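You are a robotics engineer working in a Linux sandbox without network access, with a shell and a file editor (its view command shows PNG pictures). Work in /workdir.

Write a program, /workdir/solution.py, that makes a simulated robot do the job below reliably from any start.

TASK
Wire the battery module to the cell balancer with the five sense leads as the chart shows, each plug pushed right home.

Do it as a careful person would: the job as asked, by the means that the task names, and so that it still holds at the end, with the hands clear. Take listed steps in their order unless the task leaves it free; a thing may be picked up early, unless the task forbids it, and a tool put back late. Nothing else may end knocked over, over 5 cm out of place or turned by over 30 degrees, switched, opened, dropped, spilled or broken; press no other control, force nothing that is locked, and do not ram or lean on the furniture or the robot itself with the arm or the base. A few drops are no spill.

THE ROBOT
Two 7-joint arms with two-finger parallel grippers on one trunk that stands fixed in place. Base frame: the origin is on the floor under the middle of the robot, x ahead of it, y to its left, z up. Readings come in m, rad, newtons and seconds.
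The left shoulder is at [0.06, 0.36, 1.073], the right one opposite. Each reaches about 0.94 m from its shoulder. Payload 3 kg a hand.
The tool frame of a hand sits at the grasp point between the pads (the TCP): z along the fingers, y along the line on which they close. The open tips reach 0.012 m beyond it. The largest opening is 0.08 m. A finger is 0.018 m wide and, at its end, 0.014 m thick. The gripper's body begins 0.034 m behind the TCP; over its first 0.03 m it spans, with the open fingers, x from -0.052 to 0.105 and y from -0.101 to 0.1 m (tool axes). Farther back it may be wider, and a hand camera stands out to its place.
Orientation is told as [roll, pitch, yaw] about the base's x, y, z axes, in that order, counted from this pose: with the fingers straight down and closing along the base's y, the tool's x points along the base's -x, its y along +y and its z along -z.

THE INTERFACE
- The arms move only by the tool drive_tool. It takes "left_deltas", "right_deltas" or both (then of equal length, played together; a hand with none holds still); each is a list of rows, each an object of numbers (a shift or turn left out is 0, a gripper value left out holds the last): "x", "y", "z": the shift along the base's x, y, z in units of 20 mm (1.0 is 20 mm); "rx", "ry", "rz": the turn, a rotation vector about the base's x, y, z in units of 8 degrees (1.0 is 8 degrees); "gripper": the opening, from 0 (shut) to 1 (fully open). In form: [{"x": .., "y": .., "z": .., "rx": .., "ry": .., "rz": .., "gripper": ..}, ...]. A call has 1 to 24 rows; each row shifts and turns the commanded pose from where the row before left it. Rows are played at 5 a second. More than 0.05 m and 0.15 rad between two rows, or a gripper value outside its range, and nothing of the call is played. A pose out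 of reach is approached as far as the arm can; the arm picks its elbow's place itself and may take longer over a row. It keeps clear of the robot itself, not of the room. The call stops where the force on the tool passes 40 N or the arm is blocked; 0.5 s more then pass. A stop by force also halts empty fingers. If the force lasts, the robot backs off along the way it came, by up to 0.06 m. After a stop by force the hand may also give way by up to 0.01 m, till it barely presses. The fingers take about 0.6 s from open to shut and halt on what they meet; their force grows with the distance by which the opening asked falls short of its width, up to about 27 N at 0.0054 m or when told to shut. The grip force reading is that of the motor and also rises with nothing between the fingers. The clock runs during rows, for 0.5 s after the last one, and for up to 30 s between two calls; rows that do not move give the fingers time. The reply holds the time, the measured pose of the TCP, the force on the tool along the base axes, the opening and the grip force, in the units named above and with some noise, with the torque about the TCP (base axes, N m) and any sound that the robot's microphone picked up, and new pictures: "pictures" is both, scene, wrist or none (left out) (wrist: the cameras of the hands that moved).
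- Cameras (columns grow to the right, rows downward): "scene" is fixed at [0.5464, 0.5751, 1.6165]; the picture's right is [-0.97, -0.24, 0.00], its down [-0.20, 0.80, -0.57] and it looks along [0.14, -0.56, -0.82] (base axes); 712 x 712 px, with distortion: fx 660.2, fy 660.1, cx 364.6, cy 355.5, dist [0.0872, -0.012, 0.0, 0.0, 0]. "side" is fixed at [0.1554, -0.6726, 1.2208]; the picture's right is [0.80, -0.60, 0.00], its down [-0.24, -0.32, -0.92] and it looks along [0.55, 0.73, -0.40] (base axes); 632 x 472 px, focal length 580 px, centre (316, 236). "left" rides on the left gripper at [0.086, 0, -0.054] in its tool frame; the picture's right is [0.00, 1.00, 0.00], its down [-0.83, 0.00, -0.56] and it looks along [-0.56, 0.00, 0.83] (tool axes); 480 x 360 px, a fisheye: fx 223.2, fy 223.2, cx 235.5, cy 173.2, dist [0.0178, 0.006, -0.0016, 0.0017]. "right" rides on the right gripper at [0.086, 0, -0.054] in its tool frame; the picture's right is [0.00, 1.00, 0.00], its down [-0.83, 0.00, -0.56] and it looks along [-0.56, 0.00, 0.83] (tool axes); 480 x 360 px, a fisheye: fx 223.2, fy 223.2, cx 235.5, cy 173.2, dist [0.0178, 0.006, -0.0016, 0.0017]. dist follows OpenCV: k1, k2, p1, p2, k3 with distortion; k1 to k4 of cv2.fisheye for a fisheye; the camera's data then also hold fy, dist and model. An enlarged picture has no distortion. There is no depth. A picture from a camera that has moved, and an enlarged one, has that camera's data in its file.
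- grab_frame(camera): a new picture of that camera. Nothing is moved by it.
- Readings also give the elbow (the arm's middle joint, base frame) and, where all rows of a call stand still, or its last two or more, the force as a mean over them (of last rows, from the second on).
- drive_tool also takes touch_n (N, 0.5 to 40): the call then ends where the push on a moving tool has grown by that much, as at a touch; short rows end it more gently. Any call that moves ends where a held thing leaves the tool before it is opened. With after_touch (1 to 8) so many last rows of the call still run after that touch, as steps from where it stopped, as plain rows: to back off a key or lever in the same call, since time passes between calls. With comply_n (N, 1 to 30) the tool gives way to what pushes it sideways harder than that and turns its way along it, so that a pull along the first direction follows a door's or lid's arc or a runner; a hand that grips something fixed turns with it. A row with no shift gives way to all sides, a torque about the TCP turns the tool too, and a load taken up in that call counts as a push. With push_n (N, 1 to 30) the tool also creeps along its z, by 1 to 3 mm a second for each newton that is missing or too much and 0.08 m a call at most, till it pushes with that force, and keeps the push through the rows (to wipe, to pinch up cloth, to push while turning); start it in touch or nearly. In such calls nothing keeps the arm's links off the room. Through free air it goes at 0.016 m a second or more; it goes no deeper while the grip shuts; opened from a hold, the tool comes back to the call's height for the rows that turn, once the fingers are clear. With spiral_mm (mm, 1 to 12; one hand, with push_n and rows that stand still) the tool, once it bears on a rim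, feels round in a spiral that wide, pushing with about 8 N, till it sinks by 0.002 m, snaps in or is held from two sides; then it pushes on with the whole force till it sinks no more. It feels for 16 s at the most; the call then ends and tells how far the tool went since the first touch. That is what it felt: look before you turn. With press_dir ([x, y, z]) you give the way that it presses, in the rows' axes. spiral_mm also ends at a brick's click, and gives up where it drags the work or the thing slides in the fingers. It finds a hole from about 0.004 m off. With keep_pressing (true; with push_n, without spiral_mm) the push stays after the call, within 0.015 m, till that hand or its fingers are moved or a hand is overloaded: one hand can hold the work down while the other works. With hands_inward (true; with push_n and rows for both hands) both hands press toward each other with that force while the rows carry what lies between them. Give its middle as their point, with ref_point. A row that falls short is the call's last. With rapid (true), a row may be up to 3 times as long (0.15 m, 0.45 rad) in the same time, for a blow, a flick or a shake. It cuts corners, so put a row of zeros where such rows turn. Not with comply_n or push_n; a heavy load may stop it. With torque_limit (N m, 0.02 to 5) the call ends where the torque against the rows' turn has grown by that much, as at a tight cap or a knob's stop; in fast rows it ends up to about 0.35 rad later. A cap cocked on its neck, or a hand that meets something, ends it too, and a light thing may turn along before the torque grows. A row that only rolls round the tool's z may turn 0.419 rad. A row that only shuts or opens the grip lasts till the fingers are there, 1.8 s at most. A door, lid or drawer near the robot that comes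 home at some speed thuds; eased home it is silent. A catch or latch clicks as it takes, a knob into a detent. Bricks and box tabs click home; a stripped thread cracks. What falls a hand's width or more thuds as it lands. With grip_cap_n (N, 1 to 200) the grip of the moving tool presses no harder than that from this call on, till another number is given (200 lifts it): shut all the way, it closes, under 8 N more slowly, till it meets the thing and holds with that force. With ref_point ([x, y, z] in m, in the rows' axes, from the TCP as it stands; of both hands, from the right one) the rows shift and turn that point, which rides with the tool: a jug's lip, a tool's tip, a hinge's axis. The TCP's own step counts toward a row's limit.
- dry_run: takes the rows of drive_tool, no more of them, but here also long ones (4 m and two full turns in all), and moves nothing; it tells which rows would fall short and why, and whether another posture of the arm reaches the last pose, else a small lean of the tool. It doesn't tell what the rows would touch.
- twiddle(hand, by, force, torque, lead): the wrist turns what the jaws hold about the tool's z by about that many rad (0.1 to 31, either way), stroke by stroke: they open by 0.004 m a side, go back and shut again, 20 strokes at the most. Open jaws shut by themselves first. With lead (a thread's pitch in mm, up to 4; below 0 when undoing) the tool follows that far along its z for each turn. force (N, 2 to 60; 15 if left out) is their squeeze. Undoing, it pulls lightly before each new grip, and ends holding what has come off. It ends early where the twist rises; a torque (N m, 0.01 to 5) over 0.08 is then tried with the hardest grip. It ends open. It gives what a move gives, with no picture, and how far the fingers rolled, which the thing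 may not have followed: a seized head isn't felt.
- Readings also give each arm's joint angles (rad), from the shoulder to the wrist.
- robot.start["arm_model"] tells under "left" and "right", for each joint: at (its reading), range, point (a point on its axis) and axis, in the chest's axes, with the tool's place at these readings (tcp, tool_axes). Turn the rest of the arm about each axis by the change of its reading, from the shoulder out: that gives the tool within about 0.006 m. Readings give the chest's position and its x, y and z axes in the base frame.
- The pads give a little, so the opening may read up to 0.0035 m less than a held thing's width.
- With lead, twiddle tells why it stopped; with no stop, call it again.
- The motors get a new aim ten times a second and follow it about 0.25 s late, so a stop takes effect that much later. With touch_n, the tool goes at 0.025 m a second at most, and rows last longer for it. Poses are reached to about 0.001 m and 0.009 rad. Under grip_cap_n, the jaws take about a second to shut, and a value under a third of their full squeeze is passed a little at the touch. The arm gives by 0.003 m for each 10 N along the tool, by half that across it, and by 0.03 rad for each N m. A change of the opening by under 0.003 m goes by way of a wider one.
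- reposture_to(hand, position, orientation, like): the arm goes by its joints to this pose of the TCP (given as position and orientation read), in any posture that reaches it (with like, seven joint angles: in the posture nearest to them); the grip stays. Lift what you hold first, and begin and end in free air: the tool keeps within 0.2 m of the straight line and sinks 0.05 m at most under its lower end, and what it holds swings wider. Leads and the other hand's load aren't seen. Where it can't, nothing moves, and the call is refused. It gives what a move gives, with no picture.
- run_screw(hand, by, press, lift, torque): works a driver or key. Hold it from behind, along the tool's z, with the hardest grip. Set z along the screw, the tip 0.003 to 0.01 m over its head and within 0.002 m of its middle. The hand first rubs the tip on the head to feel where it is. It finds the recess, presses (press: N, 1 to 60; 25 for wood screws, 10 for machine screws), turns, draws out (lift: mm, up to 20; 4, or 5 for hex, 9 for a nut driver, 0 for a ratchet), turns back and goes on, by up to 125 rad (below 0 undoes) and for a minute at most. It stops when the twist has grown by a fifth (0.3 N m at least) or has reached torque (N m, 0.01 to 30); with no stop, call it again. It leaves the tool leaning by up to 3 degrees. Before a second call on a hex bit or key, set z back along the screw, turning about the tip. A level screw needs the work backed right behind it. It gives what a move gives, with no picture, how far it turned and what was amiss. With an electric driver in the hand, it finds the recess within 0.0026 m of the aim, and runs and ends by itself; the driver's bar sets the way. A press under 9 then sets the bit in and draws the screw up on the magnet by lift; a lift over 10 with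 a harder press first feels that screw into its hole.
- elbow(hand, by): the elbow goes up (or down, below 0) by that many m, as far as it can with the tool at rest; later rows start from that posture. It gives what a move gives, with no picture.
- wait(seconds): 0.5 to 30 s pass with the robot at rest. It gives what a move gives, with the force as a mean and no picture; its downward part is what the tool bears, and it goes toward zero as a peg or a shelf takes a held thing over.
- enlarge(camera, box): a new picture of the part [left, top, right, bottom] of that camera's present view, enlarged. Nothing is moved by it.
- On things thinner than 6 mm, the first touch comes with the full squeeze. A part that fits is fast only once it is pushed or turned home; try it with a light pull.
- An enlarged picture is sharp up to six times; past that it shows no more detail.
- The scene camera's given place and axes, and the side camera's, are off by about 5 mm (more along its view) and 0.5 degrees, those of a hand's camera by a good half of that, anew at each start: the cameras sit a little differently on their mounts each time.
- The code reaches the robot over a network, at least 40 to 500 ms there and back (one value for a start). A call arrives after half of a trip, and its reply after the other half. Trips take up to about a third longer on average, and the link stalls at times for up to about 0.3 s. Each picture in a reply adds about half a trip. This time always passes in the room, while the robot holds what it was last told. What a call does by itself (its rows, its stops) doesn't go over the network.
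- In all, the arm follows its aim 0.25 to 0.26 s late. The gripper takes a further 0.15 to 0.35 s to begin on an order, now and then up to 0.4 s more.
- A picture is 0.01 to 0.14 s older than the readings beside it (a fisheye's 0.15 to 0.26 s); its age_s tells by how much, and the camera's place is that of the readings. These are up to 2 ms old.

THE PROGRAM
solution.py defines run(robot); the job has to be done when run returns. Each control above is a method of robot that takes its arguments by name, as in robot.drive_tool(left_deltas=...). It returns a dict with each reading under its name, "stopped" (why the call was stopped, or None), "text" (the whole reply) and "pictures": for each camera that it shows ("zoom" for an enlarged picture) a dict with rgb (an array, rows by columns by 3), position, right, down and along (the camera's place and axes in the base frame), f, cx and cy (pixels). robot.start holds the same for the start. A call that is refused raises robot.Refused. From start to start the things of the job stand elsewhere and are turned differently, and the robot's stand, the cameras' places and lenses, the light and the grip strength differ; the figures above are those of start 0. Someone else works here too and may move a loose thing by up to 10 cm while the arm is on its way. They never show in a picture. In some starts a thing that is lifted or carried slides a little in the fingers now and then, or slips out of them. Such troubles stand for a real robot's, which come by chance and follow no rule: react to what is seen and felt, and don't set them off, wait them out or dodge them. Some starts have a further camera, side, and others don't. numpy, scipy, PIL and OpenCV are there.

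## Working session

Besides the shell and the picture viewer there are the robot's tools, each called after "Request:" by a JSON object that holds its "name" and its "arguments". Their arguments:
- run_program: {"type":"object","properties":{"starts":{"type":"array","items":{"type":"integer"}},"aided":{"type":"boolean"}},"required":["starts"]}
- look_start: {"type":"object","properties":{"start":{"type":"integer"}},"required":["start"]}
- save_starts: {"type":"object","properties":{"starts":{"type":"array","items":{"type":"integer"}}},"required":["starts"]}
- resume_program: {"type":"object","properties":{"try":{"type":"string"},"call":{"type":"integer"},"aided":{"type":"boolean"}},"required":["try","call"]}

Start 0 reads:
time_s: 0.0
left_position: [0.5028, 0.2311, 1.0703]
left_orientation: [0.0, 0.0, 0.0]
left_contact_force: [0.6, -0.9, -0.2]
left_moment: [0.03, -0.01, -0.01]
left_gripper_width: 0.08
left_gripper_force: 0.1
left_joint angles: [0.141, -0.258, 0.134, 2.354, 0.04, 1.044, 0.251]
left_elbow: [0.0562, 0.3491, 1.3993]
right_position: [0.4777, -0.242, 1.0743]
right_orientation: [0.0, 0.0, 0.0]
right_contact_force: [0.2, 0.4, -0.6]
right_moment: [-0.01, -0.03, 0.03]
right_gripper_width: 0.0799
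right_gripper_force: 0.0
right_joint angles: [0.143, -0.346, 0.126, 2.428, 0.049, 1.058, 0.237]
right_elbow: [0.028, -0.3537, 1.396]
chest position: [0.0001, -0.0, 1.073]
chest axes: [[1.0, -0.0004, 0.0], [0.0004, 1.0, 0.0], [0.0, 0.0, 1.0]]
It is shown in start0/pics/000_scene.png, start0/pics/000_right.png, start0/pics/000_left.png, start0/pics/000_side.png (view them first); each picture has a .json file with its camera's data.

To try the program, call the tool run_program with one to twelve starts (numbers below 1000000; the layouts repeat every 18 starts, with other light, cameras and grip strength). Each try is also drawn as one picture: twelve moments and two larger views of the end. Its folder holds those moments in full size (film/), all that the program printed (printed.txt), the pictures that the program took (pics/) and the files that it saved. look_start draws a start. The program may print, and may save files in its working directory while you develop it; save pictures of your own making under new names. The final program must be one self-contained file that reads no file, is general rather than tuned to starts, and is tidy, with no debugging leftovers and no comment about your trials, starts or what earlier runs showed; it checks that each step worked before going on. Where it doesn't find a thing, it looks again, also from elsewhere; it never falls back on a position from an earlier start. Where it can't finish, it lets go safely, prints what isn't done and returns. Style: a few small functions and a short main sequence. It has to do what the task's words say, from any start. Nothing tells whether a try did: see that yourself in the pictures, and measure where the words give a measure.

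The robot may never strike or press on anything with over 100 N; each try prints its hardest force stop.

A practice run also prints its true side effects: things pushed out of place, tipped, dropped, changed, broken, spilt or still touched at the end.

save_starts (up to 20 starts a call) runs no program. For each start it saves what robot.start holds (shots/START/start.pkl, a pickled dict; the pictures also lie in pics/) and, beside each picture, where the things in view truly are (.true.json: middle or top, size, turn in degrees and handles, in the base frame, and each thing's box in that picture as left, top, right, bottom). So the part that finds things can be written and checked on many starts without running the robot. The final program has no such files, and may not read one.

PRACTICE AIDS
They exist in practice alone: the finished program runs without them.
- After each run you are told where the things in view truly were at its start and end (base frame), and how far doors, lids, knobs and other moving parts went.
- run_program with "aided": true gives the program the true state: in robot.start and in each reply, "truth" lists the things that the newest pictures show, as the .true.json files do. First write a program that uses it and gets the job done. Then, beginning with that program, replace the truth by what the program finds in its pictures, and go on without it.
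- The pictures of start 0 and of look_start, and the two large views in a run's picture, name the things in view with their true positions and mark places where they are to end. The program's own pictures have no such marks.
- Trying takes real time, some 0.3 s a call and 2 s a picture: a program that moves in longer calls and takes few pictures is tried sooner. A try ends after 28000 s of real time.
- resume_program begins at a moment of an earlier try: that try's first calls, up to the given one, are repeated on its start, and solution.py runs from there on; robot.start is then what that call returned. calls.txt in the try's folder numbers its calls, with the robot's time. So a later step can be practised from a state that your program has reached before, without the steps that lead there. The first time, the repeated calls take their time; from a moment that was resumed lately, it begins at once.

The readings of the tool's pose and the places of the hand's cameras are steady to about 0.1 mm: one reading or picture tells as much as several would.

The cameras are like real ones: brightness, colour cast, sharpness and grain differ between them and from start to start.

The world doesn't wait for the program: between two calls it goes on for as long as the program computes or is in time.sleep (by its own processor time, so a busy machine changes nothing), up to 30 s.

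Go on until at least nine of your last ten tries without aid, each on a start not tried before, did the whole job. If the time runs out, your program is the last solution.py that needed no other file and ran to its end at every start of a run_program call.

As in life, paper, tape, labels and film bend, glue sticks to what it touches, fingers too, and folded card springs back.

```bash
cd /workdir; ls -laR . | head -50; for f in start0/pics/*.json; do echo $f; cat $f; echo; done; nproc; free -g; python3 -c "import cv2, scipy, numpy; print(cv2.__version__, scipy.__version__, numpy.__version__)"
```

```text
.:
total 16
drwxr-xr-x  4 agent agent 4096 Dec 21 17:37 .
drwxr-xr-x 22 root  root  4096 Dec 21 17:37 ..
drwxr-xr-x  2 agent agent 4096 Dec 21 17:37 pics
drwxr-xr-x  3 agent agent 4096 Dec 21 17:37 start0

./pics:
total 8
drwxr-xr-x 2 agent agent 4096 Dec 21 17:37 .
drwxr-xr-x 4 agent agent 4096 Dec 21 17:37 ..

./start0:
total 12
drwxr-xr-x 3 agent agent 4096 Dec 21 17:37 .
drwxr-xr-x 4 agent agent 4096 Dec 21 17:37 ..
drwxr-xr-x 2 agent agent 4096 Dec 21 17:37 pics

./start0/pics:
total 1536
drwxr-xr-x 2 agent agent   4096 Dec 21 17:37 .
drwxr-xr-x 3 agent agent   4096 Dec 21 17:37 ..
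-rw-r--r-- 1 agent agent    269 Jan  1  1970 000_left.json
-rw-r--r-- 1 agent agent 220456 Jan  1  1970 000_left.png
-rw-r--r-- 1 agent agent    270 Jan  1  1970 000_right.json
-rw-r--r-- 1 agent agent 221369 Jan  1  1970 000_right.png
-rw-r--r-- 1 agent agent    270 Jan  1  1970 000_scene.json
-rw-r--r-- 1 agent agent 660588 Jan  1  1970 000_scene.png
-rw-r--r-- 1 agent agent    199 Jan  1  1970 000_side.json
-rw-r--r-- 1 agent agent 436260 Jan  1  1970 000_side.png
start0/pics/000_left.json
{"position": [0.4167, 0.2313, 1.1251], "right": [0.0002, 1.0, 0.0014], "down": [0.8264, -0.001, 0.5631], "along": [0.5631, 0.0011, -0.8264], "f": 223.2, "cx": 235.5, "cy": 173.2, "fy": 223.2, "dist": [0.0178, 0.006, -0.0016, 0.0017], "model": "fisheye", "age_s": 0.232}
start0/pics/000_right.json
{"position": [0.3908, -0.2431, 1.1283], "right": [0.0003, 1.0, 0.0012], "down": [0.8265, -0.001, 0.5629], "along": [0.5629, 0.0009, -0.8265], "f": 223.2, "cx": 235.5, "cy": 173.2, "fy": 223.2, "dist": [0.0178, 0.006, -0.0016, 0.0017], "model": "fisheye", "age_s": 0.195}
start0/pics/000_scene.json
{"position": [0.5464, 0.5751, 1.6165], "right": [-0.9707, -0.2404, 0.0], "down": [-0.1971, 0.7961, -0.5721], "along": [0.1375, -0.5553, -0.8202], "f": 660.2, "cx": 364.6, "cy": 355.5, "fy": 660.1, "dist": [0.0872, -0.012, 0.0, 0.0, 0], "model": "radial", "age_s": 0.124}
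start0/pics/000_side.json
{"position": [0.1554, -0.6726, 1.2208], "right": [0.8009, -0.5988, 0.0], "down": [-0.2404, -0.3215, -0.9159], "along": [0.5485, 0.7335, -0.4014], "f": 580.4, "cx": 316.0, "cy": 236.0, "age_s": 0.128}
2
               total        used        free      shared  buff/cache   available
Mem:               3           0           3           0           0           3
Swap:              0           0           0
4.12.0 1.16.1 2.3.5
```

View /workdir/start0/pics/000_scene.png

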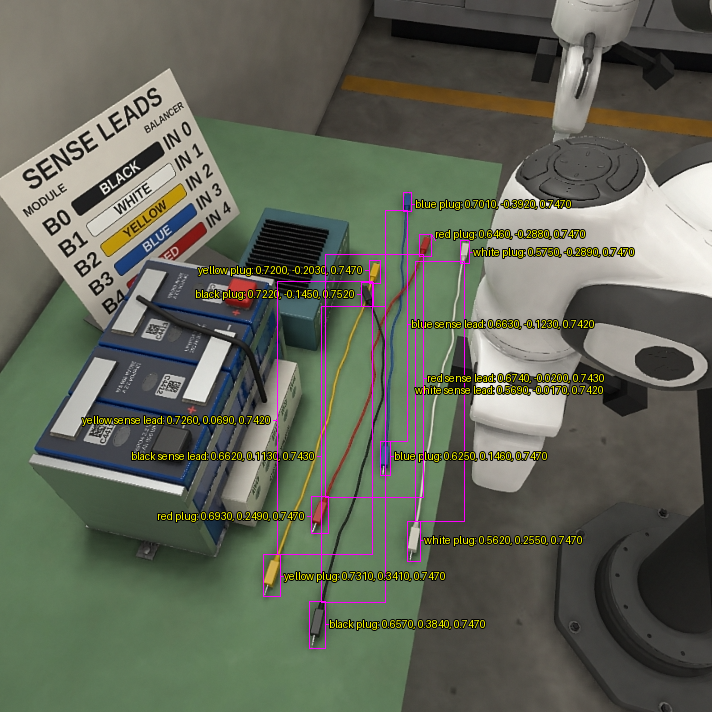

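View /workdir/start0/pics/000_right.png

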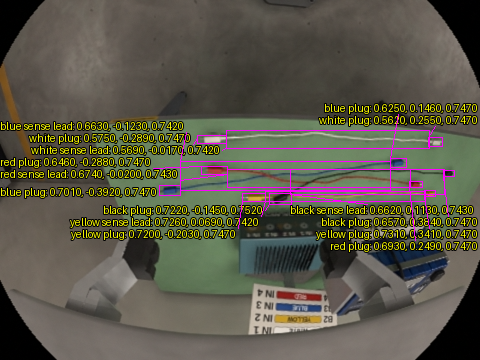

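View /workdir/start0/pics/000_left.png

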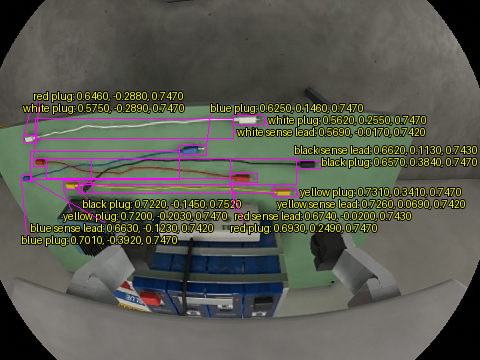

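View /workdir/start0/pics/000_side.png

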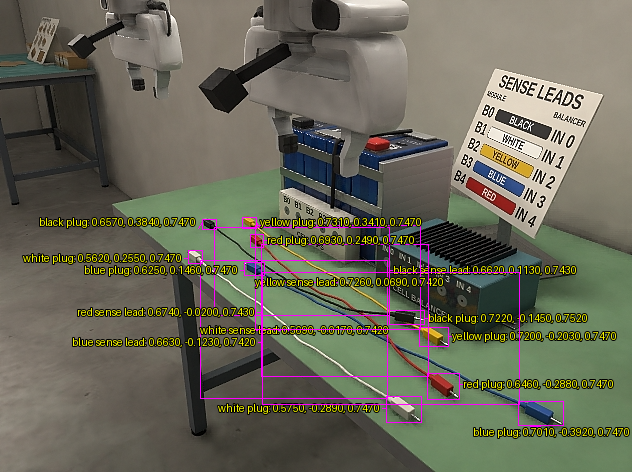

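Request:
{"name": "save_starts", "arguments": {"starts": [0,1,2,3,4,5,6,7,8,9,10,11,12,13,14,15,16,17]}}

```text
shots/0: start.pkl, pics/000_scene.true.json, pics/000_right.true.json, pics/000_left.true.json, pics/000_side.true.json
shots/1: start.pkl, pics/000_scene.true.json, pics/000_right.true.json, pics/000_left.true.json, pics/000_side.true.json
shots/2: start.pkl, pics/000_scene.true.json, pics/000_right.true.json, pics/000_left.true.json, pics/000_side.true.json
shots/3: start.pkl, pics/000_scene.true.json, pics/000_right.true.json, pics/000_left.true.json, pics/000_side.true.json
shots/4: start.pkl, pics/000_scene.true.json, pics/000_right.true.json, pics/000_left.true.json, pics/000_side.true.json
shots/5: start.pkl, pics/000_scene.true.json, pics/000_right.true.json, pics/000_left.true.json, pics/000_side.true.json
shots/6: start.pkl, pics/000_scene.true.json, pics/000_right.true.json, pics/000_left.true.json, pics/000_side.true.json
shots/7: start.pkl, pics/000_scene.true.json, pics/000_right.true.json, pics/000_left.true.json, pics/000_side.true.json
shots/8: start.pkl, pics/000_scene.true.json, pics/000_right.true.json, pics/000_left.true.json, pics/000_side.true.json
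shots/9: start.pkl, pics/000_scene.true.json, pics/000_right.true.json, pics/000_left.true.json, pics/000_side.true.json
shots/10: start.pkl, pics/000_scene.true.json, pics/000_right.true.json, pics/000_left.true.json, pics/000_side.true.json
shots/11: start.pkl, pics/000_scene.true.json, pics/000_right.true.json, pics/000_left.true.json, pics/000_side.true.json
shots/12: start.pkl, pics/000_scene.true.json, pics/000_right.true.json, pics/000_left.true.json, pics/000_side.true.json
shots/13: start.pkl, pics/000_scene.true.json, pics/000_right.true.json, pics/000_left.true.json, pics/000_side.true.json
shots/14: start.pkl, pics/000_scene.true.json, pics/000_right.true.json, pics/000_left.true.json, pics/000_side.true.json
shots/15: start.pkl, pics/000_scene.true.json, pics/000_right.true.json, pics/000_left.true.json, pics/000_side.true.json
shots/16: start.pkl, pics/000_scene.true.json, pics/000_right.true.json, pics/000_left.true.json, pics/000_side.true.json
shots/17: start.pkl, pics/000_scene.true.json, pics/000_right.true.json, pics/000_left.true.json, pics/000_side.true.json
```

```bash
cd /workdir; ls shots/0 shots/0/pics shots/1/pics; cat shots/0/pics/000_scene.true.json; echo; python3 -c "
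import pickle
s=pickle.load(open('shots/0/start.pkl','rb'))
for k,v in s.items():
    if k=='pictures':
        for c,p in v.items(): print(c,{a:(b if a!='rgb' else b.shape) for a,b in p.items()})
    else: print(k,v)
"; pip list 2>/dev/null; fc-list | head -30
```

```text
shots/0:
pics
start.pkl

shots/0/pics:
000_left.json
000_left.png
000_left.true.json
000_right.json
000_right.png
000_right.true.json
000_scene.json
000_scene.png
000_scene.true.json
000_side.json
000_side.png
000_side.true.json

shots/1/pics:
000_left.json
000_left.png
000_left.true.json
000_right.json
000_right.png
000_right.true.json
000_scene.json
000_scene.png
000_scene.true.json
000_side.json
000_side.png
000_side.true.json
{"time_s": 0.0, "things": [{"name": "black sense lead", "centre": [0.662, 0.113, 0.743], "corners": [[0.709, -0.123, 0.751], [0.709, -0.123, 0.751], [0.658, 0.359, 0.747], [0.658, 0.359, 0.747]], "top_z": 0.751, "box": [321, 306, 385, 602]}, {"name": "black plug", "centre": [0.657, 0.384, 0.747], "size": [0.012, 0.014, 0.054], "yaw": -178.0, "tilt": 90, "foot_top_z": [0.74, 0.754], "box": [309, 601, 325, 648]}, {"name": "black plug", "centre": [0.722, -0.145, 0.752], "size": [0.012, 0.014, 0.054], "yaw": -148.0, "tilt": 91, "foot_top_z": [0.744, 0.76], "box": [361, 282, 373, 306]}, {"name": "white sense lead", "centre": [0.569, -0.017, 0.742], "corners": [[0.575, -0.264, 0.747], [0.575, -0.264, 0.747], [0.562, 0.23, 0.747], [0.562, 0.23, 0.747]], "top_z": 0.747, "box": [415, 261, 464, 521]}, {"name": "white plug", "centre": [0.562, 0.255, 0.747], "size": [0.012, 0.014, 0.054], "yaw": -179.0, "tilt": 90, "foot_top_z": [0.74, 0.754], "box": [407, 521, 420, 561]}, {"name": "white plug", "centre": [0.575, -0.289, 0.747], "size": [0.012, 0.014, 0.054], "yaw": -179.0, "tilt": 90, "foot_top_z":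 [0.74, 0.754], "box": [460, 240, 469, 263]}, {"name": "yellow sense lead", "centre": [0.726, 0.069, 0.742], "corners": [[0.721, -0.178, 0.747], [0.721, -0.178, 0.747], [0.731, 0.316, 0.747], [0.731, 0.316, 0.747]], "top_z": 0.747, "box": [277, 281, 372, 554]}, {"name": "yellow plug", "centre": [0.731, 0.341, 0.747], "size": [0.012, 0.014, 0.054], "yaw": 179.0, "tilt": 90, "foot_top_z": [0.74, 0.754], "box": [263, 554, 280, 596]}, {"name": "yellow plug", "centre": [0.72, -0.203, 0.747], "size": [0.012, 0.014, 0.054], "yaw": 179.0, "tilt": 90, "foot_top_z": [0.74, 0.754], "box": [369, 260, 380, 283]}, {"name": "blue sense lead", "centre": [0.663, -0.123, 0.742], "corners": [[0.697, -0.367, 0.747], [0.697, -0.367, 0.747], [0.629, 0.122, 0.747], [0.629, 0.122, 0.747]], "top_z": 0.747, "box": [385, 210, 407, 441]}, {"name": "blue plug", "centre": [0.625, 0.146, 0.747], "size": [0.012, 0.014, 0.054], "yaw": -172.0, "tilt": 90, "foot_top_z": [0.74, 0.754], "box": [380, 441, 390, 475]}, {"name": "blue plug", "centre": [0.701, -0.392, 0.747], "size": [0.012, 0.014, 0.054], "yaw": -172.0, "tilt": 90, "foot_top_z": [0.74, 0.754], "box": [403, 192, 411, 211]}, {"name": "red sense lead", "centre": [0.674, -0.02, 0.743], "corners": [[0.648, -0.263, 0.747], [0.691, 0.224, 0.747], [0.691, 0.224, 0.747], [0.648, -0.263, 0.747]], "top_z": 0.747, "box": [325, 254, 423, 497]}, {"name": "red plug", "centre": [0.693, 0.249, 0.747], "size": [0.012, 0.014, 0.054], "yaw": 175.0, "tilt": 90, "foot_top_z": [0.74, 0.754], "box": [311, 496, 328, 533]}, {"name": "red plug", "centre": [0.646, -0.288, 0.747], "size": [0.012, 0.014, 0.054], "yaw": 175.0, "tilt": 90, "foot_top_z": [0.74, 0.754], "box": [419, 234, 431, 256]}]}
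stopped None
text time_s: 0.0
left_position: [0.5028, 0.2311, 1.0703]
left_orientation: [0.0, 0.0, 0.0]
left_contact_force: [0.6, -0.9, -0.2]
left_moment: [0.03, -0.01, -0.01]
left_gripper_width: 0.08
left_gripper_force: 0.1
left_joint angles: [0.141, -0.258, 0.134, 2.354, 0.04, 1.044, 0.251]
left_elbow: [0.0562, 0.3491, 1.3993]
right_position: [0.4777, -0.242, 1.0743]
right_orientation: [0.0, 0.0, 0.0]
right_contact_force: [0.2, 0.4, -0.6]
right_moment: [-0.01, -0.03, 0.03]
right_gripper_width: 0.0799
right_gripper_force: 0.0
right_joint angles: [0.143, -0.346, 0.126, 2.428, 0.049, 1.058, 0.237]
right_elbow: [0.028, -0.3537, 1.396]
chest position: [0.0001, -0.0, 1.073]
chest axes: [[1.0, -0.0004, 0.0], [0.0004, 1.0, 0.0], [0.0, 0.0, 1.0]]
time_s 0.0
left_position [0.5028, 0.2311, 1.0703]
left_orientation [0.0, 0.0, 0.0]
left_contact_force [0.6, -0.9, -0.2]
left_moment [0.03, -0.01, -0.01]
left_gripper_width 0.08
left_gripper_force 0.1
left_joint angles [0.141, -0.258, 0.134, 2.354, 0.04, 1.044, 0.251]
left_elbow [0.0562, 0.3491, 1.3993]
right_position [0.4777, -0.242, 1.0743]
right_orientation [0.0, 0.0, 0.0]
right_contact_force [0.2, 0.4, -0.6]
right_moment [-0.01, -0.03, 0.03]
right_gripper_width 0.0799
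right_gripper_force 0.0
right_joint angles [0.143, -0.346, 0.126, 2.428, 0.049, 1.058, 0.237]
right_elbow [0.028, -0.3537, 1.396]
chest position [0.0001, -0.0, 1.073]
chest axes [[1.0, -0.0004, 0.0], [0.0004, 1.0, 0.0], [0.0, 0.0, 1.0]]
scene {'position': array([0.5464, 0.5751, 1.6165]), 'right': array([-0.9707, -0.2404,  0.    ]), 'down': array([-0.1971,  0.7961, -0.5721]), 'along': array([ 0.1375, -0.5553, -0.8202]), 'f': 660.2, 'cx': 364.6, 'cy': 355.5, 'fy': 660.1, 'dist': array([ 0.0872, -0.012 ,  0.    ,  0.    ,  0.    ]), 'model': 'radial', 'age_s': 0.124, 'rgb': (712, 712, 3)}
right {'position': array([ 0.3908, -0.2431,  1.1283]), 'right': array([3.0e-04, 1.0e+00, 1.2e-03]), 'down': array([ 0.8265, -0.001 ,  0.5629]), 'along': array([ 0.5629,  0.0009, -0.8265]), 'f': 223.2, 'cx': 235.5, 'cy': 173.2, 'fy': 223.2, 'dist': array([ 0.0178,  0.006 , -0.0016,  0.0017]), 'model': 'fisheye', 'age_s': 0.195, 'rgb': (360, 480, 3)}
left {'position': array([0.4167, 0.2313, 1.1251]), 'right': array([2.0e-04, 1.0e+00, 1.4e-03]), 'down': array([ 0.8264, -0.001 ,  0.5631]), 'along': array([ 0.5631,  0.0011, -0.8264]), 'f': 223.2, 'cx': 235.5, 'cy': 173.2, 'fy': 223.2, 'dist': array([ 0.0178,  0.006 , -0.0016,  0.0017]), 'model': 'fisheye', 'age_s': 0.232, 'rgb': (360, 480, 3)}
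side {'position': array([ 0.1554, -0.6726,  1.2208]), 'right': array([ 0.8009, -0.5988,  0.    ]), 'down': array([-0.2404, -0.3215, -0.9159]), 'along': array([ 0.5485,  0.7335, -0.4014]), 'f': 580.4, 'cx': 316.0, 'cy': 236.0, 'age_s': 0.128, 'rgb': (472, 632, 3)}
arm_model {'left': {'at': [0.14155, -0.25813, 0.13456, 2.35462, 0.03962, 1.04336, 0.25133], 'range': [[-2.86234, 2.86234], [-1.72788, 1.72788], [-2.86234, 2.86234], [0.10472, 3.03687], [-2.86234, 2.86234], [-0.57596, 3.12414], [-3.64774, 2.07694]], 'point': [[0.06, 0.36, 0.0], [0.06, 0.36, 0.0], [-0.0199, 0.3714, 0.3055], [0.0568, 0.3493, 0.3264], [0.4175, 0.2531, 0.2043], [0.4175, 0.2531, 0.2043], [0.5028, 0.2312, 0.0973]], 'axis': [[0.0, 0.0, -1.0], [0.1411, 0.99, 0.0], [0.2527, -0.036, -0.9669], [0.2683, 0.9627, 0.0342], [-0.8368, 0.2153, 0.5034], [0.2492, 0.9685, 0.0001], [0.0001, -0.0001, 1.0]], 'slides': [False, False, False, False, False, False, False], 'tcp': [0.5028, 0.2312, -0.0027], 'tool_axes': [[-1.0, 0.0004, 0.0001], [0.0004, 1.0, 0.0001], [-0.0001, 0.0001, -1.0]]}, 'right': {'at': [0.14277, -0.34575, 0.12514, 2.4281, 0.04852, 1.05749, 0.23702], 'range': [[-2.86234, 2.86234], [-1.72788, 1.72788], [-2.86234, 2.86234], [0.10472, 3.03687], [-2.86234, 2.86234], [-0.57596, 3.12414], [-3.64774, 2.07694]], 'point': [[0.06, -0.36, 0.0], [0.06, -0.36, 0.0], [-0.046, -0.3752, 0.2973], [0.0287, -0.3541, 0.325], [0.3923, -0.2623, 0.2082], [0.3923, -0.2623, 0.2082], [0.4778, -0.2417, 0.1012]], 'axis': [[0.0, 0.0, 1.0], [-0.1423, 0.9898, 0.0], [-0.3355, -0.0482, 0.9408], [-0.2574, 0.9654, -0.0423], [0.8468, 0.2042, -0.4912], [-0.2345, 0.9721, 0.0], [-0.0002, -0.0001, -1.0]], 'slides': [False, False, False, False, False, False, False], 'tcp': [0.4778, -0.2417, 0.0012], 'tool_axes': [[-1.0, 0.0004, 0.0002], [0.0004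, 1.0, -0.0001], [-0.0002, -0.0001, -1.0]]}}bash: fc-list: command not found
```

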